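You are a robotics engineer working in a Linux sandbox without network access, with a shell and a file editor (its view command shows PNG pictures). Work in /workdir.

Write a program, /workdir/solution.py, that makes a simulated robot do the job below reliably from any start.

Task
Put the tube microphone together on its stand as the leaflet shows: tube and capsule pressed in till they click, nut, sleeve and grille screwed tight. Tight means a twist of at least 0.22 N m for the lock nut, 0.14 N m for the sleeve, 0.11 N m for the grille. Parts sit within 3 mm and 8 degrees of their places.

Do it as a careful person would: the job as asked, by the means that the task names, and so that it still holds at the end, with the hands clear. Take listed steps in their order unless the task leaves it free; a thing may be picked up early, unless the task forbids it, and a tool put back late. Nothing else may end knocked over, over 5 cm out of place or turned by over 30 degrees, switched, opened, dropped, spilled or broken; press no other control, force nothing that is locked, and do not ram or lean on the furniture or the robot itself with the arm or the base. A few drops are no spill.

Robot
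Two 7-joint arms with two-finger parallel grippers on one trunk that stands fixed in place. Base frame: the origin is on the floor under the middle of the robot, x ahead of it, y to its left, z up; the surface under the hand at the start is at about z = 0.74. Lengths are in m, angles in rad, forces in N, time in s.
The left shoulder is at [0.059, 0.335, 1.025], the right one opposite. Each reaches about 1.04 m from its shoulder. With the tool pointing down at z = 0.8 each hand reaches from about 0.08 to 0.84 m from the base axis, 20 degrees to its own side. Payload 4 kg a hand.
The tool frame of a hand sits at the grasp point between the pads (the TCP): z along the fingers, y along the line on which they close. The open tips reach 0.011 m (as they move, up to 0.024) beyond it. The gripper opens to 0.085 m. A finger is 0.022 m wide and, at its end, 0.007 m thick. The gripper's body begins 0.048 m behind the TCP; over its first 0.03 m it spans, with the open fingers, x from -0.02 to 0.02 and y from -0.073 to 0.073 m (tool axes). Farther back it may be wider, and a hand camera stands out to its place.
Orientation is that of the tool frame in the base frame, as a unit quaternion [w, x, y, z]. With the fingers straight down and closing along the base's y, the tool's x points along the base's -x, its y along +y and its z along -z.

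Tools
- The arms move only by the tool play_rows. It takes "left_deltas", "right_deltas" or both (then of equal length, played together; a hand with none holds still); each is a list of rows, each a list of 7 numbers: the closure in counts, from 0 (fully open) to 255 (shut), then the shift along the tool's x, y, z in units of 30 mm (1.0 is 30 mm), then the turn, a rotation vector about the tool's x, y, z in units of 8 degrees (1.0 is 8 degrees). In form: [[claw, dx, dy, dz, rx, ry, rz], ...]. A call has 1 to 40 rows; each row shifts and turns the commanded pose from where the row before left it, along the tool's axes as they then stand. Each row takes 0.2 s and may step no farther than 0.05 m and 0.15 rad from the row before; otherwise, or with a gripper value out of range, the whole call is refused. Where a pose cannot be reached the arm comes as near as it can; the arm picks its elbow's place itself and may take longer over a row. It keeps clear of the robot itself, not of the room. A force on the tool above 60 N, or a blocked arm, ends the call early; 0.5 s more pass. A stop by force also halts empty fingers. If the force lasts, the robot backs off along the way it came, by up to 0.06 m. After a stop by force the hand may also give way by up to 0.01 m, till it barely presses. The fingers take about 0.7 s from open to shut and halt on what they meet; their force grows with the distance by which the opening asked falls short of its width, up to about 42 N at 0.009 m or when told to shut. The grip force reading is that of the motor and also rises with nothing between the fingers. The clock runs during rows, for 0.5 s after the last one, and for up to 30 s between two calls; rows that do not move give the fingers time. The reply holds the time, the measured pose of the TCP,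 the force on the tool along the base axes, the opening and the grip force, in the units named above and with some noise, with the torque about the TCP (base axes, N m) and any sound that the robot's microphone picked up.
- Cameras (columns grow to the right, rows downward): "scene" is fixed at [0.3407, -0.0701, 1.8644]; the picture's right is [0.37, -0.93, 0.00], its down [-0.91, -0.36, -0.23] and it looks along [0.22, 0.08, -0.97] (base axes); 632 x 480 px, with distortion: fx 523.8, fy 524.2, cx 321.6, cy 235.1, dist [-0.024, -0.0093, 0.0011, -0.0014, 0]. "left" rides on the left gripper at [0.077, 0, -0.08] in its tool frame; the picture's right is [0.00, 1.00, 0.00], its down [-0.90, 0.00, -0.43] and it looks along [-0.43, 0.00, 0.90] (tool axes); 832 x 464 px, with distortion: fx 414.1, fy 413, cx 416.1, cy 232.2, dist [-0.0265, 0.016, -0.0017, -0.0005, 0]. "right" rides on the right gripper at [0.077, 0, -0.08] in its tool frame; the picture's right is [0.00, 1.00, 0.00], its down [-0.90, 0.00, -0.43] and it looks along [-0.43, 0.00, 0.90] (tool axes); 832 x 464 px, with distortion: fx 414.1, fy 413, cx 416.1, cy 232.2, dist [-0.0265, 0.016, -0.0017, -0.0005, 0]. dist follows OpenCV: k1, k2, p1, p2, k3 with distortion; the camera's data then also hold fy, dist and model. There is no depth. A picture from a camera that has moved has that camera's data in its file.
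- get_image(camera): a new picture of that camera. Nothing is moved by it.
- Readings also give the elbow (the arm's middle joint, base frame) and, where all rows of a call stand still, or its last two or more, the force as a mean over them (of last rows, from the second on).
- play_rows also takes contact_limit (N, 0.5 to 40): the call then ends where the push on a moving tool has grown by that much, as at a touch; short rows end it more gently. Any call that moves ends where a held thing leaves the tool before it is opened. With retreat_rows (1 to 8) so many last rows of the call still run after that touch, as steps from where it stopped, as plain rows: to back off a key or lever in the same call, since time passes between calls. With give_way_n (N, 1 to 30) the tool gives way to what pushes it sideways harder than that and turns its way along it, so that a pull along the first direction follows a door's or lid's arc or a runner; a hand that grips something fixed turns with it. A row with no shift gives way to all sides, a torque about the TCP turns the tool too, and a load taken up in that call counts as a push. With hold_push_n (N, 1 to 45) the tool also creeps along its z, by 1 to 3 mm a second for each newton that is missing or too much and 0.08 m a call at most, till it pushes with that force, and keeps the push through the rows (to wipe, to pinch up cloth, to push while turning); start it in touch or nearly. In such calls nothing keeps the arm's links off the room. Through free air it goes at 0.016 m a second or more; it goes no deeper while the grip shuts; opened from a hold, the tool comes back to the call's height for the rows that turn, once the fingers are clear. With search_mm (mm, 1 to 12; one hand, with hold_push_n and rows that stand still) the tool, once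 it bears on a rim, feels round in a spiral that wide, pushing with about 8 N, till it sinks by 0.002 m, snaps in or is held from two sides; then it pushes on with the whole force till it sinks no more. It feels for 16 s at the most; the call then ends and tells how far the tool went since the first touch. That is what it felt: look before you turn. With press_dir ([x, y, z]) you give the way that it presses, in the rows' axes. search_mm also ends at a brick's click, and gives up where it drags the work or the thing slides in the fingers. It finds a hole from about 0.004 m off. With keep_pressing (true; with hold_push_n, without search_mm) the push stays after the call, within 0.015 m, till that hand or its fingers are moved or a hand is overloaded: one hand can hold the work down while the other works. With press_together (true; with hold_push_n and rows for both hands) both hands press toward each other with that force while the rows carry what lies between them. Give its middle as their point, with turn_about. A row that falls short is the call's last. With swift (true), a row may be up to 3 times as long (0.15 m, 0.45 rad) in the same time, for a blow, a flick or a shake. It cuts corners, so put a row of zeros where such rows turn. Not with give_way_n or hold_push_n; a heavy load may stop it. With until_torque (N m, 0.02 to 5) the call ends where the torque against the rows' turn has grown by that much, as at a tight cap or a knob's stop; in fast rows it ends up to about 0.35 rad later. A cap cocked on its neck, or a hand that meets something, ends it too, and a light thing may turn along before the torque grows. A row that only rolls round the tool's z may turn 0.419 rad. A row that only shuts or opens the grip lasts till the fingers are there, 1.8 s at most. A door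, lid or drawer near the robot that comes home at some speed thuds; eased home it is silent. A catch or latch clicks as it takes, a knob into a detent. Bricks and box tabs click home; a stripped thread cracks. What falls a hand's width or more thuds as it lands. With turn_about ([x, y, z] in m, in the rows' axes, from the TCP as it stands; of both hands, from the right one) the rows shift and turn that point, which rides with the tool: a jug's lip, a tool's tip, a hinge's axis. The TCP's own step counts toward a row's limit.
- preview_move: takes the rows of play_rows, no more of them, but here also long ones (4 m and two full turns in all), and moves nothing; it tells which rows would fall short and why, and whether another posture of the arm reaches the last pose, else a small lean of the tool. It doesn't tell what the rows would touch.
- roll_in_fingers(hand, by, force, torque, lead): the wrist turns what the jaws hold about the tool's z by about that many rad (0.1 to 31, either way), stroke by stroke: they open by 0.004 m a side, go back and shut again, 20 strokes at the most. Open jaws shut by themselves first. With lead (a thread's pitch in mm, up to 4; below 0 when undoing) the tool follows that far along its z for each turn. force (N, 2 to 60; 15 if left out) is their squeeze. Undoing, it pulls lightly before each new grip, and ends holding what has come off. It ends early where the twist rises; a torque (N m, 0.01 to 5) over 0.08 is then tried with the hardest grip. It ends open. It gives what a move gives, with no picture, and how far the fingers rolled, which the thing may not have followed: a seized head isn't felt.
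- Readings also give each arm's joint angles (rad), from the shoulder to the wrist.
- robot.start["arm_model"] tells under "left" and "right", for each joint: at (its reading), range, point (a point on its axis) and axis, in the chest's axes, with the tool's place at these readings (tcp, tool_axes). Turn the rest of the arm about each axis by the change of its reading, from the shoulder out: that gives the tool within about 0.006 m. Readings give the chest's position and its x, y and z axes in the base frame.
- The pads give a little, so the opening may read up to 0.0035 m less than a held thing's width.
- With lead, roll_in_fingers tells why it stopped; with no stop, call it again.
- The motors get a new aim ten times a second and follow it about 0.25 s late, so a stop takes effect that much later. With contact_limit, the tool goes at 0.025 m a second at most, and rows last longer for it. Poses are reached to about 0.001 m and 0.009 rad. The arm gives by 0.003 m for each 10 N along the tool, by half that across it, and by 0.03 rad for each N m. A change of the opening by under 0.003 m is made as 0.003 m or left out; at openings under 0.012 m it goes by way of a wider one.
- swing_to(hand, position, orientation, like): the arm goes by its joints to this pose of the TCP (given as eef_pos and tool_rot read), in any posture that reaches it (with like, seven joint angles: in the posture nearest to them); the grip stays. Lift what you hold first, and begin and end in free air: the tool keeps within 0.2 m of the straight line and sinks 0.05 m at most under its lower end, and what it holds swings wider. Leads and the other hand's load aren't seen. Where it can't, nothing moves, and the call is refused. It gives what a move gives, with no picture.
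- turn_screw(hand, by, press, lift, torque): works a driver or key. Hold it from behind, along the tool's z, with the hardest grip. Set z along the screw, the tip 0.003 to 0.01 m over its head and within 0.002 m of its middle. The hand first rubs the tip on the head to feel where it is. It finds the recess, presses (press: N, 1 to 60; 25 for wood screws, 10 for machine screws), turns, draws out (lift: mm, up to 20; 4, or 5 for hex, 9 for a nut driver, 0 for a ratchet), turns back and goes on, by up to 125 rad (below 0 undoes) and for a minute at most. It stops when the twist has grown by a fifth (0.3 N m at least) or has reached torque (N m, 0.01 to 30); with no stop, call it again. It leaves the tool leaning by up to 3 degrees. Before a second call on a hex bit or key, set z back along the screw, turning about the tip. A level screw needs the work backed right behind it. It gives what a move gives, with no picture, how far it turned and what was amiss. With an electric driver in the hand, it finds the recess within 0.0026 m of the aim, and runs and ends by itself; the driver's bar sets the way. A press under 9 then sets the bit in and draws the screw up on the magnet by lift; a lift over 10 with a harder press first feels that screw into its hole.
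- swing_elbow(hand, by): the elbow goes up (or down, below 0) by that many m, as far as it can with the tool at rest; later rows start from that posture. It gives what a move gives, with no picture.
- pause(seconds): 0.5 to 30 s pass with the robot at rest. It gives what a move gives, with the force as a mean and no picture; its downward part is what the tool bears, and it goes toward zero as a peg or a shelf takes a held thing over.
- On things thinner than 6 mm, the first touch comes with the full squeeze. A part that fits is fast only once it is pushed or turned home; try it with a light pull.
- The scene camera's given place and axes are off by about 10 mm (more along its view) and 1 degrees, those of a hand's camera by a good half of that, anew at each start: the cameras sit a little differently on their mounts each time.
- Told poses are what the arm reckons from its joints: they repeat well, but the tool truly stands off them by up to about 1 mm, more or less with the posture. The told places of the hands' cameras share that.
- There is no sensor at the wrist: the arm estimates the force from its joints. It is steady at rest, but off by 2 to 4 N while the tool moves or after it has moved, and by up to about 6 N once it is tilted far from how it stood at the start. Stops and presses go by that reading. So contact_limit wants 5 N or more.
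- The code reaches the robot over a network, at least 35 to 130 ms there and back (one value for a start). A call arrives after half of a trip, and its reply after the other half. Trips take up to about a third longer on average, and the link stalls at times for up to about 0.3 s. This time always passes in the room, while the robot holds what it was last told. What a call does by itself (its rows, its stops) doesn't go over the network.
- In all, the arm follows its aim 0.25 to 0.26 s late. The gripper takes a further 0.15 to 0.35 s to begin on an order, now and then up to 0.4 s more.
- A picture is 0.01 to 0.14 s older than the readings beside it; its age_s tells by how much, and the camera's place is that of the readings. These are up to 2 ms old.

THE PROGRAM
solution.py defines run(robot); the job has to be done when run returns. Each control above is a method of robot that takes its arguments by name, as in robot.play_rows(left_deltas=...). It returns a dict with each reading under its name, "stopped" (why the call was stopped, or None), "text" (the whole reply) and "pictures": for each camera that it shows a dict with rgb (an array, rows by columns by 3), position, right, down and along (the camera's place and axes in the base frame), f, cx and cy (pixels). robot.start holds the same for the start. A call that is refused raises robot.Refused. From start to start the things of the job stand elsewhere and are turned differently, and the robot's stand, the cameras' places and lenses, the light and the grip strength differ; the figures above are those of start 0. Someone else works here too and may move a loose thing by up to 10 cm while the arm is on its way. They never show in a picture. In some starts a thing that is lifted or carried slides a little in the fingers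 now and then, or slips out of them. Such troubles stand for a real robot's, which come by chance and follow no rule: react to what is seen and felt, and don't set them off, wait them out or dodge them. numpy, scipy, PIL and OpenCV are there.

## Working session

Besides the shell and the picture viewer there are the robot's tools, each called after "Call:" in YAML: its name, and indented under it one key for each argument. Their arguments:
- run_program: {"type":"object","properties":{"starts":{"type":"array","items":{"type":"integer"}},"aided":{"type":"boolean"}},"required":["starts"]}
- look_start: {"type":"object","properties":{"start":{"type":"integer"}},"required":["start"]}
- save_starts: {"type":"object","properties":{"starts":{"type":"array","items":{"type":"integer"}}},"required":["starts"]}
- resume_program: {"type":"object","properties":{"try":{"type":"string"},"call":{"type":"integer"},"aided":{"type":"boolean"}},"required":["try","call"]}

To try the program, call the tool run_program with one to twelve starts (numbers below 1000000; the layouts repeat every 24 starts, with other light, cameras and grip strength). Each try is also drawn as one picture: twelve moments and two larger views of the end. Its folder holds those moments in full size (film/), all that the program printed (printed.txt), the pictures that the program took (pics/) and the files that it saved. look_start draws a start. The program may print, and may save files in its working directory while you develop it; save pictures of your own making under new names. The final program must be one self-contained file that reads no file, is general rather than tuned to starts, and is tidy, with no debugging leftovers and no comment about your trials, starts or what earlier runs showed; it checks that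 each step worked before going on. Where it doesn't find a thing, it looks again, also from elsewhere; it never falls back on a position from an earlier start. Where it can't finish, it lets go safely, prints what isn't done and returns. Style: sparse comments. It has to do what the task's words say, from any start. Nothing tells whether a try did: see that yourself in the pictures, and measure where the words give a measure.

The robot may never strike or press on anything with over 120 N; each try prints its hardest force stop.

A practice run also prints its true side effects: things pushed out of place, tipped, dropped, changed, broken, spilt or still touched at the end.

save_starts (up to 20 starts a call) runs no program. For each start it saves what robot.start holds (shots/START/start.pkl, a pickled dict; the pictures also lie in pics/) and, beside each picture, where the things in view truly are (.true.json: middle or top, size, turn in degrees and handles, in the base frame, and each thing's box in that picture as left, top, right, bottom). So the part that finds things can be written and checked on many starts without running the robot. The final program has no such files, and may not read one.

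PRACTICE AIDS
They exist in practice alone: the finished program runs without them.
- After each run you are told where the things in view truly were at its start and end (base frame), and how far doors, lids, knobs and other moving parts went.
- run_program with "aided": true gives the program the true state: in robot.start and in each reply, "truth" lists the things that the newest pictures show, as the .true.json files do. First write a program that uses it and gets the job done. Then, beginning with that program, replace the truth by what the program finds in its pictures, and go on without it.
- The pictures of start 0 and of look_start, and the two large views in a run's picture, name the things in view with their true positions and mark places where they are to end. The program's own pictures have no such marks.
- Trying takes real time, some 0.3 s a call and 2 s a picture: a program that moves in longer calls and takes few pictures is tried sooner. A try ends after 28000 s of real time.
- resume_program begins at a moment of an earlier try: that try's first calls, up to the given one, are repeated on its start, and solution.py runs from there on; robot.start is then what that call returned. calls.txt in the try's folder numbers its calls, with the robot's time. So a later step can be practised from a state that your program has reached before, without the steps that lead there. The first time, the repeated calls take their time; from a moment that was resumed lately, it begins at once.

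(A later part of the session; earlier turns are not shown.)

```bash
cd /workdir; ls; ls runs | tail -20; wc -l src/*.py; grep -v "^#" runs/037_start347/log.txt | cut -c1-170 | head -150
```

```text
dev
pics
runs
shots
solution.py
src
start0
tab.py
033_start259
033_start261
033_start262
033_start264
033_start265
033_start267
034_start251
034_start257
034_start259
034_start261
034_start262
034_start264
035_start262
036_start264
037_start336
037_start347
037_start353
037_start355
037_start357
037_start358
   134 src/10_geom.py
   196 src/20_shapes.py
   252 src/30_vision.py
   203 src/35_find.py
   384 src/40_arm.py
   348 src/50_plan.py
   293 src/55_scout.py
   463 src/60_job.py
  2273 total
  calibrate [-0.3 -5.4  1.6] [ 0.73 -0.49  1.02] [600.1 110.7 738.6] z=[ 0. -0.  1.] hx=-2.2 [0.4  0.59]
  calibrate [-0.1  0.6 -0.1] [-0.12  0.16  0.08] [602.6 108.8 740.6] z=[-0. -0.  1.] hx=-2.2 [0.51 0.49]
  hunt holder [ 669.2 -179.9  740.5] z=[ 0. -0.  1.] hx=23.2 sup 0.57 col 0.94
  hunt filter [ 665.6 -180.4  744.5] z=[0.016 0.005 1.   ] hx=23.2 sup 0.49 col 0.89
  hunt leaflet [789.   94.8 740. ] z=[ 0. -0.  1.] hx=-0.1 sup 0.29 col 0.93
  hunt sleeve [ 743.6 -118.6  763.1] z=[-0.329  0.944 -0.   ] hx=109.4 sup 0.36 col 0.84
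  hunt ring [762.4 346.  740. ] z=[ 0. -0.  1.] hx=-0.0 sup 0.49 col 0.82
  hunt mount [630.3 282.9 739.9] z=[ 0. -0.  1.] hx=-6.5 sup 0.30 col 0.86
  hunt body [464.7 402.7 740.1] z=[-0.  0.  1.] hx=-0.0 sup 0.35 col 0.89
  hunt grille [590.2 -64.6 763.2] z=[ 0.739  0.674 -0.   ] hx=33.9 sup 0.36 col 0.89
  hunt capsule [ 495.8 -228.8  752.2] z=[-0.662 -0.749 -0.   ] hx=-137.2 sup 0.29 col 0.89
  hunt tube [494.1  10.5 750.6] z=[-0.769  0.639  0.   ] hx=-42.9 sup 0.42 col 0.91
  hunt nut [550.8 406.2 739.9] z=[0. 0. 1.] hx=0.0 sup 0.31 col 0.96
  calibrate [-0.9  0.7  0.1] [-0.1   0.47 -0.12] [602.3 109.5 740. ] z=[0. 0. 1.] hx=-1.8 [0.57 0.33]
  calibrate [-1.7 -3.8  0.5] [ 0.93 -0.42 -0.5 ] [601.3 108.1 739.9] z=[-0.  0.  1.] hx=-1.4 [0.39 0.15]
  hunt base [600.2 108.9 739.5] z=[ 0. -0.  1.] hx=-2.4 sup 0.31 col 0.96
  calibrate [-3.  -4.8 -0.1] [ 0.67 -0.24 -0.8 ] [601.  107.9 740.4] z=[0. 0. 1.] hx=-0.7 [0.47 0.21]
  == ring real 314s
  plan ring 0.9 left (-10, 0) direct open 42 0s
  hunt ring [763.4 344.3 740. ] z=[-0. -0.  1.] hx=0.0 sup 0.43 col 0.95
  spot ring [763.4 344.3 740. ] z=[ 0. -0.  1.] hx=0.0 moved [ 1.  -1.7 -0. ] 0.0 sup 0.43 col 0.95 [0.43]
  spot leaflet [793.6  95.5 740.1] z=[ 0. -0.  1.] hx=0.2 moved [4.6 0.7 0. ] 0.3 sup 0.23 col 0.89 [0.23]
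  plan ring 0.4 left (-10, 0) direct open 42 0s
  spot ring [763.6 344.7 740. ] z=[ 0. -0.  1.] hx=0.0 moved [0.2 0.4 0. ] 0.0 sup 0.38 col 0.96 [0.38]
  RECOVER it could not be lifted: stopped in row 2 (left hand): the held thing left the tool; the commanded pose is now the measured one
  == ring real 327s
  hunt ring [763.3 344.2 740. ] z=[0. 0. 1.] hx=-0.0 sup 0.41 col 0.97
  hunt body [632.2 177.4 802.4] z=[-0.002 -0.009 -1.   ] hx=-0.0 sup 0.03 col 0.93 NO
  hunt ring [762.8 344.2 740.1] z=[-0.  0.  1.] hx=0.0 sup 0.48 col 0.93
  plan ring 0.7 left (10, 0) direct open 52 0s
  hunt ring [763.7 345.1 740. ] z=[-0.  0.  1.] hx=-0.0 sup 0.42 col 0.94
  spot ring [763.7 345.  740.1] z=[-0.  0.  1.] hx=0.0 moved [0.8 0.8 0. ] 0.0 sup 0.44 col 0.94 [0.44]
  spot leaflet [794.6  95.2 740. ] z=[ 0. -0.  1.] hx=1.6 moved [ 1.  -0.4 -0. ] 1.4 sup 0.37 col 0.89 [0.37]
  plan ring 0.2 left (10, 0) direct open 52 0s
  spot ring [763.5 344.7 740.2] z=[-0.  0.  1.] hx=0.0 moved [-0.2 -0.3  0.1] 0.0 sup 0.37 col 0.94 [0.37]
  held ring slid [-0.4 -0.  -0.3] turned [ 0. -0. -0.] sup [0.16 0.14]
  base moved [ 2.  -1.6  0.4] 0.0 sup [0.57 0.62]  
  held ring slid [-0.1 -0.1  0.1] turned [0. 0. 0.] sup [0.13 0.1 ]
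  base moved [0.  0.  0.1] 0.0 sup [0.35 0.09]  
  held ring slid [ 0.2  0.  -0. ] turned [-0. -0. -0.] sup [0.11 0.1 ]
  base moved [0.  0.  0.1] 0.0 sup [0.27 0.08]  
  lowered ring -1.1
  seated ring [ 0.3 -0.1  0.7] z=[ 0. -0.  1.] hx=0.0 sup 0.14 col 0.94 1 False
  == mount real 377s
  plan mount 0.3 left (0, 0) direct open 77 0s
  hunt mount [631.3 281.  740.4] z=[ 0. -0.  1.] hx=-4.5 sup 0.40 col 0.95
  spot mount [631.3 281.  740.3] z=[ 0. -0.  1.] hx=-4.5 moved [ 1.  -1.9  0.5] 1.9 sup 0.39 col 0.95 [0.39]
  plan mount -0.2 left (0, 0) direct open 77 0s
  spot mount [633.3 281.2 740.3] z=[ 0. -0.  1.] hx=2.3 moved [2.  0.2 0. ] 6.8 sup 0.00 col 0.16 NO [0.0]
  RECOVER it is not where it was
  == mount real 394s
  hunt mount [593.4 351.6 739.7] z=[ 0. -0.  1.] hx=-11.1 sup 0.29 col 0.88
  hunt body [459.8 397.2 739.9] z=[ 0. -0.  1.] hx=0.0 sup 0.27 col 0.70
  hunt mount [595.  352.2 741. ] z=[-0.  0.  1.] hx=-10.4 sup 0.28 col 0.93
  plan mount 0.5 left (0, 0) direct open 77 0s
  hunt mount [594.9 353.2 740.4] z=[ 0. -0.  1.] hx=-10.7 sup 0.39 col 0.92
  spot mount [595.2 353.1 741.1] z=[-0.  0.  1.] hx=-10.7 moved [0.1 0.9 0.2] 0.2 sup 0.42 col 0.92 [0.42]
  spot nut [548.8 404.1 739.9] z=[0. 0. 1.] hx=0.0 moved [-2.  -2.1  0. ] 0.0 sup 0.47 col 0.95 [0.47]
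  plan mount -0.2 left (0, 0) direct open 77 0s
  spot mount [595.4 353.5 741.2] z=[-0.  0.  1.] hx=-10.6 moved [0.2 0.4 0.1] 0.0 sup 0.36 col 0.90 [0.36]
  held mount slid [ 0.2 -0.5 -0.4] turned [-0.  -0.   0.2] sup [0.35 0.3 ]
  base moved [ 1.   1.7 -0.3] 0.21 sup [0.39 0.43]  
  held mount slid [-0.2  0.1  0.3] turned [ 0.  -0.1 -0.3] sup [0.19 0.19]
  base moved [-0.  0. -0.] 0.0 sup [0.31 0.13]  
  held mount slid [-0.9 -0.1  0.2] turned [-0.  -2.5  0.1] sup [0.18 0.2 ]
  base moved [0.  0.1 0.1] -0.02 sup [0.26 0.11]  
  lowered mount 15.3
  held mount slid [ 2.  -0.3 -0.5] turned [ 0.1  5.2 -0.4] sup [0.15 0.18]
  held mount slid [ 0. -0. -0.] turned [ 0.   0.  -0.2] sup [0.34 0.27]
  base moved [-0.1 -0.4 -0.1] 0.02 sup [0.4  0.44]  
  held mount slid [-0. -0.  0.] turned [-0.  -0.1  0.2] sup [0.24 0.25]
  base moved [-0.   0.   0.1] -0.01 sup [0.31 0.11]  
  held mount slid [-0.  0.  0.] turned [-0.  -0.   0.1] sup [0.23 0.18]
  base moved [0.  0.1 0.1] -0.01 sup [0.26 0.11]  
  lowered mount 18.0
  held mount slid [ 0.5 -0.   0.1] turned [ 0.1  2.9 -0.2] sup [0.16 0.15]
  held mount slid [ 0.4 -0.1 -0.3] turned [ 0.1  0.1 -0.2] sup [0.24 0.29]
  base moved [-0.2  0.  -0.1] 0.0 sup [0.4  0.44]  
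  held mount slid [-0.1  0.   0.1] turned [-0.  -0.1  0.2] sup [0.19 0.18]
  base moved [0.  0.1 0.1] 0.0 sup [0.29 0.11]  
  held mount slid [-0.3  0.   0.2] turned [0. 0. 0.] sup [0.18 0.14]
  base moved [0.  0.1 0.2] -0.05 sup [0.25 0.13]  
  lowered mount 18.9
  held mount slid [ 0.2 -0.1  0. ] turned [-0.   0.1 -0.2] sup [0.13 0.12]
  held mount slid [ 0.7  0.1 -0.4] turned [ 0.2  1.7 -0.2] sup [0.28 0.3 ]
  base moved [ 0.3 -0.2 -0.2] 0.02 sup [0.4  0.44]  
  held mount slid [ 0.  -0.  -0.1] turned [ 0.1 -0.  -0. ] sup [0.18 0.16]
  base moved [-0.   0.1  0.1] 0.0 sup [0.3  0.11]  
  held mount slid [-1.9  0.2  0.9] turned [-0.2 -4.9  0.1] sup [0.15 0.21]
  base moved [0.  0.1 0.2] -0.02 sup [0.25 0.1 ]  
  lowered mount 14.1
  held mount slid [ 2.4 -0.1 -1.1] turned [ 0.   6.3 -0.2] sup [0.15 0.14]
  held mount slid [-0.  -0.   0.1] turned [-0.  -0.  -0.1] sup [0.31 0.24]
  base moved [-0.1  0.1 -0.1] 0.05 sup [0.4  0.44]  
  held mount slid [ 0.  -0.  -0.1] turned [0.  0.1 0. ] sup [0.22 0.17]
  base moved [0.  0.1 0.1] -0.01 sup [0.3  0.12]  
  held mount slid [ 0.1 -0.  -0.1] turned [0. 0. 0.] sup [0.14 0.15]
  base moved [0.  0.1 0.2] -0.02 sup [0.26 0.12]  
  lowered mount 20.5
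  held mount slid [-0.  0.  0.] turned [-0.  0.  0.] sup [0.15 0.14]
  held mount slid [-0.1  0.   0.1] turned [-0.1 -0.  -0.1] sup [0.27 0.27]
  base moved [ 0.  -0.1 -0.4] -0.01 sup [0.39 0.43]  
  held mount slid [-1.   0.1  0.4] turned [-0.1 -3.2  0.1] sup [0.2  0.19]
  base moved [-0.  0.  0.] -0.01 sup [0.29 0.11]  
  held mount slid [ 0.1 -0.1 -0.1] turned [ 0.  0. -0.] sup [0.14 0.15]
  base moved [0.  0.1 0.1] -0.02 sup [0.25 0.11]  
  lowered mount 19.7
  held mount slid [-0.   0.   0.3] turned [ 0.  -0.  -0.1] sup [0.14 0.18]
  RECOVER it does not go onto its seat
  held mount slid [-0.6  0.1  1.2] turned [-0.1 -1.2  0.1] sup [0.2  0.28]
  lowered mount -2.2
  == mount real 723s
  plan mount 0.5 left (10, 0) direct open 77 0s
  hunt mount [450.6 -79.8 740.5] z=[ 0. -0.  1.] hx=-43.6 sup 0.39 col 0.82
  spot mount [450.6 -79.8 740.5] z=[ 0. -0.  1.] hx=-43.6 moved [0.6 0.2 0.5] 1.4 sup 0.38 col 0.84 [0.38]
  plan mount -0.1 left (10, 0) direct open 77 0s
  spot mount [450.9 -79.7 740.9] z=[ 0. -0.  1.] hx=-43.5 moved [0.4 0.1 0.4] 0.1 sup 0.34 col 0.82 [0.34]
  RECOVER the left arm was stopped: stopped (left hand): the held thing left the tool; the commanded pose is now the measured one
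  == mount real 746s
  hunt mount [452.2 -56.4 740.2] z=[-0. -0.  1.] hx=-27.0 sup 0.27 col 0.86
  hunt mount [451.1 -54.9 741. ] z=[-0. -0.  1.] hx=-26.2 sup 0.29 col 0.89
  plan mount 0.6 left (10, 0) direct open 77 0s
  hunt mount [452.  -54.  740.4] z=[ 0. -0.  1.] hx=-26.6 sup 0.39 col 0.86
  spot mount [452.  -54.1 741.2] z=[ 0. -0.  1.] hx=-26.8 moved [0.9 0.8 0.2] 0.6 sup 0.43 col 0.85 [0.43]
  spot tube [491.   12.  750.6] z=[-0.75   0.662  0.   ] hx=-44.5 moved [-3.2  1.5  0. ] 1.7 sup 0.26 col 0.80 [0.26]
  plan mount -0.1 left (10, 0) direct open 77 0s
  spot mount [452.1 -53.9 741.2] z=[0. 0. 1.] hx=-26.8 moved [0.  0.2 0.1] 0.0 sup 0.37 col 0.84 [0.37]
  held mount slid [-0.1 -0.6 -0.2] turned [-0.  -0.1  0.1] sup [0.22 0.25]
  base moved [-5.   1.7 -0.9] -0.08 sup [0.53 0.57]  
  held mount slid [-0.1  0.1 -0. ] turned [ 0.   0.  -0.1] sup [0.21 0.22]
  base moved [ 0.1  0.1 -0.3] 0.0 sup [0.39 0.14]  
  held mount slid [ 0. -0. -0.] turned [ 0.   0.  -0.1] sup [0.2  0.23]
  base moved [ 0.   0.  -0.1] -0.02 sup [0.34 0.17]  
  lowered mount 10.7
  held mount slid [-0.1  0.1  0.4] turned [-0.   0.1  0. ] sup [0.24 0.24]
  held mount slid [ 0.1 -0.  -0. ] turned [0.  0.  0.1] sup [0.3  0.27]
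  base moved [ 0.1  0.2 -0.1] 0.06 sup [0.53 0.56]  
  held mount slid [-0.1  0.  -0. ] turned [ 0. -0. -0.] sup [0.18 0.18]
  base moved [ 0. -0. -0.] 0.02 sup [0.39 0.15]  
  held mount slid [-0.6 -0.  -0.8] turned [-0.7 -0.7  2.9] sup [0.26 0.18]
  base moved [-0. -0.  0.] 0.04 sup [0.34 0.17]  
  lowered mount 11.2
  held mount slid [-0.2  0.   0.3] turned [ 0.   0.1 -0. ] sup [0.22 0.24]
  held mount slid [ 0.6 -0.1 -0.1] turned [-0.1  1.6  0.2] sup [0.21 0.27]
  base moved [-0.1 -0.3  0.1] 0.07 sup [0.53 0.56]  
  held mount slid [-0.   0.1  0. ] turned [-0.  -0.1  0. ] sup [0.23 0.18]
  base moved [ 0.  -0.1  0. ] 0.05 sup [0.39 0.13]  
  held mount slid [ 0. -0. -0.] turned [-0. -0. -0.] sup [0.24 0.18]
  base moved [ 0. -0. -0.] 0.02 sup [0.33 0.16]  
  lowered mount 11.0
```

```bash
cd /workdir; sed -n 1,620p src/60_job.py
```

```text
# ---------------------------------------------------------------- the job

class Thread:
    """Where a screwed part is gripped (mm), its turns, the push that keeps what is below from spinning, and its twist."""

    def __init__(self, low, bite, turns, push, twist):
        self.low, self.bite, self.turns, self.push, self.twist = low * MM, bite * MM, turns, push, twist


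THREADS = {"nut": Thread(4, 8, 6, 5, 0.22), "sleeve": Thread(60, 10, 3, 18, 0.14), "grille": Thread(20, 10, 3, 17, 0.11)}
PLUGS = ("tube", "capsule")
ASIDES = (0, 0, 5, -5, 9, -9)
SIDE_VIEWS = {(0.09, 0.08, 0): 0, (0.06, 0.04, 0): 1, (0.09, 0.14, 0.04): 0.5}  # aside, back, down: cost
SQUEEZE, HOME = 12 * MM, 2.5 * MM
STIFFNESS = 1400  # N for each m by which the commanded pose lies beyond a firm stop
FAST, SLOW = 0.4, 0.05  # rad a row
STEPS = {"ring": "rubber ring on the spigot", "mount": "shock mount on the post", "nut": "lock nut screwed tight",
         "body": "body in the cup", "tube": "tube pressed in", "sleeve": "sleeve screwed tight",
         "capsule": "capsule pressed in", "grille": "grille screwed tight", "filter": "pop filter in its socket"}


def orbit(local, angle):
    """The step that turns the tool about the z axis of the frame in which its pose is given."""
    change = inv(local) @ spin(Z, angle) @ local
    return np.r_[change[:3, 3], turn_of(change[:3, :3])]


class Job(Scout):
    def __init__(self, robot):
        super().__init__(robot)
        self.done, self.last_place = [], np.array([0.6, 0, TABLE])
        self.dislike, self.choice, self.wound, self.reseated = collections.Counter(), None, 0, set()

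    def assemble(self):
        self.persist("survey", self.explore)
        for name in PARTS:
            self.dislike.clear()
            self.persist(name, lambda: self.work_on(name))
            self.done.append(name)

    def persist(self, title, step):
        """Takes a step until it tells that it is done, and gets the hands free after each trouble."""
        for _ in range(12):
            try:
                if step():
                    return
            except Trouble as trouble:
                print(f"{title}: {trouble}; trying again")
                self.dislike[self.choice] += 1.5 * isinstance(trouble, Unreachable)
                self.recover()
        raise Trouble(f"no success with the {title}")

    def work_on(self, name):
        """Takes the next step with a part; tells whether that finished it."""
        bench, holding = self.bench, [hand for hand in self.hands if hand.cargo]
        for lost in ("base", name):
            if lost in bench.missing:
                self.find(lost, bench.poses[lost][:3, 3] if lost in bench.poses else self.last_place)
        if name in bench.fitted:
            home = self.inspect(self.nearest_hand(bench.seat(name)[:3, 3]), name)
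        elif holding:
            home = self.place(holding[0])
        else:
            plan = self.approach(name)
            self.pick(name, plan)
            if not plan.place:
                self.put_down(plan.hand)
                return False
            home = self.place(plan.hand)
        if name in THREADS:
            self.screw(name)
        elif not home or name in PLUGS and not self.clicked():
            self.push_home(name)
        return True

    def recover(self):
        """Gets the hands free, with whatever they still hold put down."""
        for hand in self.hands:
            if hand.cargo and hand.holds(hand.grasp.width):
                hand.slide(raised(hand.pose, 0.03 + PARTS[hand.cargo].sinks * self.over_seat(hand)), contact_limit=15)
                with contextlib.suppress(Trouble):
                    self.put_down(hand)
                    continue
            if hand.cargo and not hand.holds(hand.grasp.width):
                self.lose(hand)
            if not hand.cargo and hand.side not in self.parked:
                hand.grip(max(hand.asked, hand.width + 0.012 * hand.holds(hand.width)))
                hand.slide(backed(hand.pose, 0.05), contact_limit=15)

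    def over_seat(self, hand):
        place = apply(inv(self.bench.seat(hand.cargo)) @ hand.pose, hand.held[:3, 3])
        return norm(place[:2]) < 0.012 and place[2] < PARTS[hand.cargo].sinks + 0.015

    def lose(self, hand):
        """The part has left the fingers: it may be on its seat, or anywhere."""
        if self.over_seat(hand):
            self.bench.fitted[hand.cargo] = inv(self.bench.poses["base"]) @ self.bench.seat(hand.cargo)
        else:
            self.bench.missing.add(hand.cargo)
        self.last_place = hand.pose[:3, 3]
        hand.let_go(hand.grasp.width + 0.008)

    # ------------------------------------------------------------ picking up

    def choose(self, name, earlier):
        dislike = self.dislike.copy()
        if earlier:
            dislike[self.choice] -= 0.5
        unsure = name in PLUGS and stands(self.bench.poses[name])  # its ends can be told apart only where it lies
        plan = Plan() if unsure else plan_transfer(self.hands, self.bench, name, dislike)
        if plan.cost > 3.5:
            shift = plan_shift(self.hands, self.bench, name, dislike)
            plan = shift if shift.cost + 1.5 < plan.cost else plan
        if not np.isfinite(plan.cost):
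            self.bench.missing.add(name)
            raise Trouble("no way to grip it")
        self.choice = plan.hand.side, plan.grasp.key
        return plan

    def confirm(self, name, view, reach, anywhere=False):
        if not self.spot(name, view, reach, anywhere):
            self.bench.missing.add(name)
            raise Trouble("it is not where it was")

    def middle_of(self, name):
        return apply(self.bench.poses[name], PARTS[name].middle)

    def orient_tube(self):
        """Looks squarely at the side of the tube, where its two ends can be told apart."""
        middle, poses = self.middle_of("tube"), self.bench.poses
        views = self.views_of(self.nearest_hand(middle), middle, 0.17, (0, 15), ("tube",), across=poses["tube"][:3, 2])
        if views:
            self.confirm("tube", views[-1], 8 * MM, anywhere=True)
            poses["tube"] = tube_way_round(poses["tube"], views)
        return middle if norm(self.middle_of("tube") - middle) > 0.025 else self.middle_of("tube")

    def approach(self, name):
        """Plans how to take a part, and plans again from a close look until the plan stands."""
        plan, oriented_at = None, np.zeros(3)
        for looks in range(5):
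            if name == "tube" and norm(self.middle_of(name) - oriented_at) > 0.011:
                plan, oriented_at = None, self.orient_tube()
                continue
            earlier, plan = plan, self.choose(name, plan)
            hand, stand_off = plan.hand, backed(plan.pick.tool, STAND_OFF)
            hand.grip(plan.pick.opening)
            off, askew = apart(hand.pose, stand_off)
            if not earlier or off > 0.02 or askew > 0.2:
                self.go(hand, stand_off, plan.pick.posture)
            if earlier and (off < 0.05 and askew < 0.7 or looks > 2):
                return plan
            view = hand.picture()
            self.confirm(name, view, 8 * MM, anywhere=True)
            for other, pose in list(self.bench.poses.items()):
                if other not in (name, "base") and SHAPES[other].hull.at(pose).distance(self.middle_of(name)) < 0.07:
                    self.spot(other, view, 3 * MM)
        raise Trouble("it does not stay in one place")

    def pick(self, name, plan):
        hand, bench, grasp, width = plan.hand, self.bench, plan.grasp, plan.grasp.width
        local = inv(bench.levelled(name)) @ plan.pick.tool
        hand.move(backed(plan.pick.tool, STAND_OFF / 2))
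        self.confirm(name, hand.picture(), 3 * MM)
        tool = bench.levelled(name) @ local
        self.dislike[self.choice] += 1.5
        if hand.slide(tool, step=0.01, contact_limit=8):
            raise Trouble("the hand touched something on its way")
        hand.move(tool, within=0.8 * MM)
        hand.grip(width - (4 * MM if name == "ring" or grasp.key[0] == "ends" else SQUEEZE))
        if not hand.holds(width):
            hand.grip(plan.pick.opening)
            raise Trouble("the fingers did not shut on it")
        self.dislike[self.choice] -= 1.5 if plan.place else 1
        if name in KEYED:
            grasp.tool = local
        hand.take(name, grasp, tool @ inv(grasp.tool))
        del bench.poses[name]
        if hand.slide(raised(hand.pose, 0.05), step=0.008, contact_limit=30):
            raise Trouble(f"it could not be lifted: {hand.reading['stopped']}")
        if not stands(hand.pose @ hand.held):
            self.glance(hand)

    def put_down(self, hand):
        name = hand.cargo
        for lift in (0, 0.008, 0.02):  # the fingertips may reach the table before the part does
            move = rate_lays(hand, self.bench, name, hand.grasp, hand.pose[:3, 3], lift)
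            if np.isfinite(move.cost):
                break
        else:
            raise Trouble("no place to put it down")
        self.go(hand, raised(move.tool, 0.05), move.posture)
        self.glance(hand)
        rest = move.tool @ inv(hand.grasp.tool)
        drop = apply(hand.pose @ hand.held, PARTS[name].middle)[2] - apply(rest, PARTS[name].middle)[2]
        self.lower(hand, raised(hand.pose, 0.003 - drop))
        self.bench.poses[name] = raised(rest, -lift)
        hand.let_go(move.opening)
        hand.move(backed(hand.pose, 0.05), within=5 * MM)

    # ------------------------------------------------------------ setting a part on its seat

    def place(self, hand):
        """Sets the held part on its seat and lets go; tells whether it is right down."""
        name, part = hand.cargo, PARTS[hand.cargo]
        for attempt in range(len(ASIDES) if name in KEYED else 3):
            move = cheapest(rate_places(hand, self.bench, name, hand.grasp, [self.bench.seat(name)],
                                        KEYED.get(name, ROUND), part.sinks + RISE))
            if not np.isfinite(move.cost):
                raise Trouble("the hand cannot bring it to its seat")
            tool = self.line_up(hand, move, attempt > 0)
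            if tool is None:
                hand.move(raised(hand.pose, 0.04), within=5 * MM)
                self.find("base", self.bench.poses["base"][:3, 3])
            elif self.feel_in(hand, tool, attempt):
                break
            else:
                hand.move(raised(tool, part.sinks + RISE), within=5 * MM)
        else:
            self.dislike[self.choice] += 1
            raise Trouble("it does not go onto its seat")
        if name in PLUGS and not self.clicked() or name == "filter":
            self.press(hand, tool, 25 if name in PLUGS else 20)
        if not hand.holds(hand.grasp.width):
            raise Trouble("it has left the fingers")
        self.bench.fitted[name] = inv(self.bench.poses["base"]) @ self.bench.seat(name)
        hand.let_go(move.opening)
        hand.move(backed(hand.pose, 0.05), within=5 * MM)
        self.wound = 0
        return self.inspect(hand, name, hand.picture(), part.proud if name in THREADS else HOME)

    def line_up(self, hand, move, doubt):
        """Brings the held part just over its seat; gives the tool's pose with it seated, or None if the base is gone."""
        name, part, views = hand.cargo, PARTS[hand.cargo], []
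        aside = self.side_view(hand, raised(move.tool, part.sinks + RISE))
        if np.isfinite(aside.cost):
            self.go(hand, aside.tool, aside.posture)
            views.append(self.glance(hand))
            if not self.sight_base(views, name):
                return None
        hover = raised(self.seating(hand, move.tool), part.sinks + RISE)
        self.go(hand, hover, move.posture)
        for height in (part.sinks + 0.012, part.sinks + 0.003):
            views.append(self.glance(hand, doubt))
            if not self.sight_base(views, name):
                return None
            tool = self.seating(hand, move.tool)
            hand.move(raised(tool, height), step=0.012, within=0.8 * MM)
        return tool

    def side_view(self, hand, hover):
        """A Move beside the pose over the seat, from where the camera sees the base past the held part."""
        tools = np.array([raised(hover, -down) @ frame((0, side * y, -back)) for y, back, down in SIDE_VIEWS for side in (1, -1)])
        paths, obstacles = np.stack([tools, (tools + hover) / 2, np.broadcast_to(hover, tools.shape)], 1), self.obstacles(hand)
        cost, postures = hand.rate(paths, obstacles)
        cost += np.where(hand.gap(np.nan_to_num(postures), obstacles) > 0.02, np.repeat([*SIDE_VIEWS.values()], 2), np.inf)
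        foot = np.r_[self.bench.seat(hand.cargo)[:2, 3], TABLE + 0.04]
        sights = np.array([apply(inv(tool @ CAMERA), foot) for tool in tools])
        cost += 1.5 * (np.abs(sights[:, :2]) > sights[:, 2:] * (0.9, 0.5)).any(1)
        return cheapest(Move(c, tool, hand.width, q) for c, tool, q in zip(cost, tools, postures))

    def seating(self, hand, near):
        """The tool pose, near a given one, at which the held part is on its seat."""
        seat = self.bench.seat(hand.cargo)
        angle = heading((inv(seat) @ near @ hand.held)[:3, 0])
        angle = min(KEYED.get(hand.cargo, [angle]), key=lambda option: abs(wrapped(option - angle)))
        tool = seat @ spin(Z, angle) @ inv(hand.held)
        if apart(tool, near)[1] > 12 * DEG:
            hand.grasp.tool = inv(hand.held)
            if not np.isfinite(rate_places(hand, self.bench, hand.cargo, hand.grasp, [seat], [angle], RISE)[0].cost):
                raise Trouble("it has turned too far in the fingers")
        return tool

    def lower(self, hand, tool, limit=6):
        """Down until the held part bears on something; gives how far above the pose the tool then is."""
        hand.slide(raised(tool, -0.006), step=0.0015, contact_limit=limit)
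        return hand.pose[2, 3] - tool[2, 3]

    def feel_in(self, hand, tool, attempt):
        """Lowers the held part and feels for its seat; tells whether it went in."""
        name, part = hand.cargo, PARTS[hand.cargo]
        hand.sounds = hand.other.sounds = ""

        def proud(slack=0):
            return hand.pose[2, 3] - tool[2, 3] > part.proud + slack and hand.holds(hand.grasp.width)

        if name == "filter" and ASIDES[attempt]:  # its foot is hardest to place by sight along the fingers
            tool = shifted(tool, unit(tool[:3, 2] * (1, 1, 0)) * ASIDES[attempt] * MM)
            hand.move(raised(tool, part.sinks + 0.003), within=0.8 * MM)
        self.lower(hand, tool)
        if proud():
            self.glance(hand, name == "mount")
            tool = raised(tool, self.seating(hand, tool)[2, 3] - tool[2, 3])
        if proud() and name == "mount":  # a harder push on its eye would only tip it in the fingers
            return False
        if proud():
            self.lower(hand, tool, 9)
        if not proud():
            return True
        felt = hand.play([np.zeros(6)] * 3, hold_push_n=9, press_dir=(-hand.pose[2, :3]).tolist(), search_mm=4)["stopped"]
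        return not proud(1.5 * MM * ("two sides" in (felt or "")))

    def inspect(self, hand, name, view=None, home=HOME):
        """Makes sure by sight that a part is on its seat, and tells whether it is right down; looks again if in doubt."""
        bench = self.bench
        if view and self.accept(name, self.sight_seated(name, [view], False), home):
            return True
        views = self.views_of(hand, apply(bench.seat(name), PARTS[name].middle), 0.2, (45, 45), (name,))
        if not views or not self.sight_base(views[:1], name):
            bench.missing.add("base")
            raise Trouble("the base is not where it was")
        sightings = [self.sight_seated(name, views, askew) for askew in (False, True)]
        for proud in (home, PARTS[name].proud):
            if any(self.accept(name, sighting, proud) for sighting in sightings):
                return proud == home
        del bench.fitted[name]
        self.last_place, sighting = bench.seat(name)[:3, 3], best_of(sightings)
        if sighting.credible:
            bench.poses[name] = sighting.pose
        else:
            bench.missing.add(name)
        raise Trouble("it is not on its seat")

    def accept(self, name, sighting, proud):
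        """If a sighting shows a part on its seat, notes how it sits there."""
        seat = self.bench.seat(name)
        off = inv(seat) @ sighting.pose
        askew = norm(turn_of(off[:3, :3])[:3 if name in KEYED else 2])
        if not sighting.credible or norm(off[:2, 3]) > 3 * MM or off[2, 3] > proud or askew > 5 * DEG:
            return False
        play = frame(off[:3, 3] * ((1, 1, 0) if name in ("mount", "body") else (0, 0, name in (*THREADS, "filter"))))
        self.bench.fitted[name] = inv(self.bench.poses["base"]) @ seat @ play @ spin(Z, heading(off[:3, 0]) * (name == "mount"))
        return True

    # ------------------------------------------------------------ pressing and screwing

    def clicked(self):
        return any(sound in self.hands[0].sounds for sound in ("snap", "click"))

    def press(self, hand, tool, *forces):
        """Pushes straight down to a pose's height with each of the forces in turn until it clicks, and eases off."""
        at_rest = hand.read("wrist_force")[2]
        for force in forces:
            more = max(force - hand.read("wrist_force")[2] + at_rest, 2)
            hand.sink(max(hand.pose[2, 3] - tool[2, 3], 0) + more / STIFFNESS, min(more + 6, 40))
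            if self.clicked():
                break
        hand.slide(hand.pose, step=0.006)

    def push_home(self, name):
        """Pushes on a seated part with the shut fingers; if that doesn't bring it down, it is to be taken off again."""
        bench, plan = self.bench, plan_push(self.hands, self.bench, name)
        if not np.isfinite(plan.cost):
            raise Trouble("no hand can push on it")
        hand, local = plan.hand, inv(bench.seat(name)) @ plan.pick.tool
        proud = bench.pose(name)[2, 3] - bench.seat(name)[2, 3]
        self.go(hand, raised(plan.pick.tool, 0.05), plan.pick.posture)
        self.sight_base([hand.picture()], name)
        hand.grip(0)
        tool = bench.seat(name) @ local
        hand.move(raised(tool, proud + 0.008), within=0.8 * MM)
        self.lower(hand, tool)
        if name not in PLUGS:
            self.press(hand, tool, 25)
        elif not self.clicked():
            self.press(hand, tool, 30, 44, 54)
        hand.move(raised(tool, 0.05), within=5 * MM)
        hand.grip(0.05)
        silent = name in PLUGS and not self.clicked()
        if not self.inspect(hand, name, hand.picture()) or silent and name not in self.reseated:
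            self.reseated.add(name)
            bench.poses[name] = bench.pose(name)
            del bench.fitted[name]
            raise Trouble("it does not go home")
        if silent:
            print(f"the {name} is pressed fully home, but no click was heard")

    def screw(self, name):
        """Runs a part down its thread and tightens it."""
        thread = THREADS[name]
        plan = plan_strokes(self.hands, self.bench, name, thread.low, thread.bite)
        if not np.isfinite(plan.cost):
            raise Trouble("no hand can turn it")
        hand = plan.hand
        hand.grip(plan.pick.opening)
        self.go(hand, backed(plan.pick.tool, 0.05), plan.pick.posture)
        if not self.sight_base([hand.picture()], None):
            self.bench.missing.add("base")
            raise Trouble("the base is not where it was")
        start = self.bench.seat(name) @ plan.grasp.tool
        if hand.slide(start, step=0.01, contact_limit=8):
            raise Trouble("the hand touched something on its way")
        while (left := thread.turns * 2 * np.pi - 0.6 - self.wound) > 0.3:
            self.wound += max(self.stroke(plan, start, left, FAST, thread.push, 0.6)[0], 0.3)
        tight = self.tighten(plan, start, thread)
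        hand.move(backed(start, 0.05), within=5 * MM)
        if not self.inspect(hand, name, hand.picture()):
            self.wound = 0
            raise Trouble("it has not gone down its thread")
        if not tight:
            raise Trouble("it does not get tight")

    def tighten(self, plan, start, thread):
        """Turns slowly until more than the twist asked for has stopped the hand twice running, then a little more."""
        stalled = False
        for attempt in range(15):
            push, before = thread.push + 2.5 * (attempt // 5), stalled
            stalled = self.stroke(plan, start, 0.5 if before else 1.35, SLOW, push, max(thread.twist + 0.04, 0.17))[1]
            if stalled and before:
                self.stroke(plan, start, 0.3, SLOW, push, 0.7)
                return True
        return False

    def stroke(self, plan, start, most, speed, push, twist):
        """Grips, turns while pushing down, lets go and turns back. Gives the angle, and whether the twist ended it."""
        hand, local, width = plan.hand, plan.grasp.tool, plan.grasp.width
        fastest, still = 0.14 if plan.grasp.key else FAST, [np.zeros(6)]
        speed = min(speed, fastest)
        angle = min(most, plan.place, 31 / (1 / speed + 1 / fastest))

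        def arc(by, step):
            rows = int(abs(by) / step) + 1
            return [orbit(local, by / rows)] * rows

        hand.move(start, within=0.8 * MM)
        forth, back = still * 6 + arc(-angle, speed), still + arc(angle, fastest)
        stopped = hand.play(forth + back, [width - SQUEEZE] * len(forth) + [plan.pick.opening] * len(back),
                            hold_push_n=push, press_dir=(-start[2, :3]).tolist(), until_torque=twist)["stopped"]
        if hand.pose[2, 3] < start[2, 3] - 0.012:
            hand.grip(plan.pick.opening)
            raise Trouble("the fingers do not meet it on its thread")
        if not stopped:
            return angle, False
        gripping = hand.holds(width)
        turned = (0.5 - heading((local @ inv(start) @ hand.pose @ inv(local))[:3, 0])) % (2 * np.pi) - 0.5
        hand.grip(plan.pick.opening)
        if turned > 0.2:
            hand.play(arc(turned, fastest))
        return turned if gripping else angle, gripping and "torque" in stopped

    def finish(self):
        """Leaves the hands empty and clear."""
        self.recover()
        for hand in self.hands:
            if hand.cargo:
                hand.slide(raised(hand.pose, TABLE - hand.pose[2, 3]), step=0.01, contact_limit=6)
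                hand.let_go(hand.grasp.width + 0.012)
                hand.slide(backed(hand.pose, 0.05), contact_limit=10)
            with contextlib.suppress(Trouble):
                self.park(hand)


def run(robot):
    job = Job(robot)
    try:
        job.assemble()
    except (Trouble, ArithmeticError, LookupError, ValueError) as trouble:
        print(f"Stopped: {trouble}")
    with contextlib.suppress(Trouble):
        job.finish()
    left = [step for name, step in STEPS.items() if name not in job.done]
    print("Not done: " + "; ".join(left) if left else "The microphone is assembled.")
```

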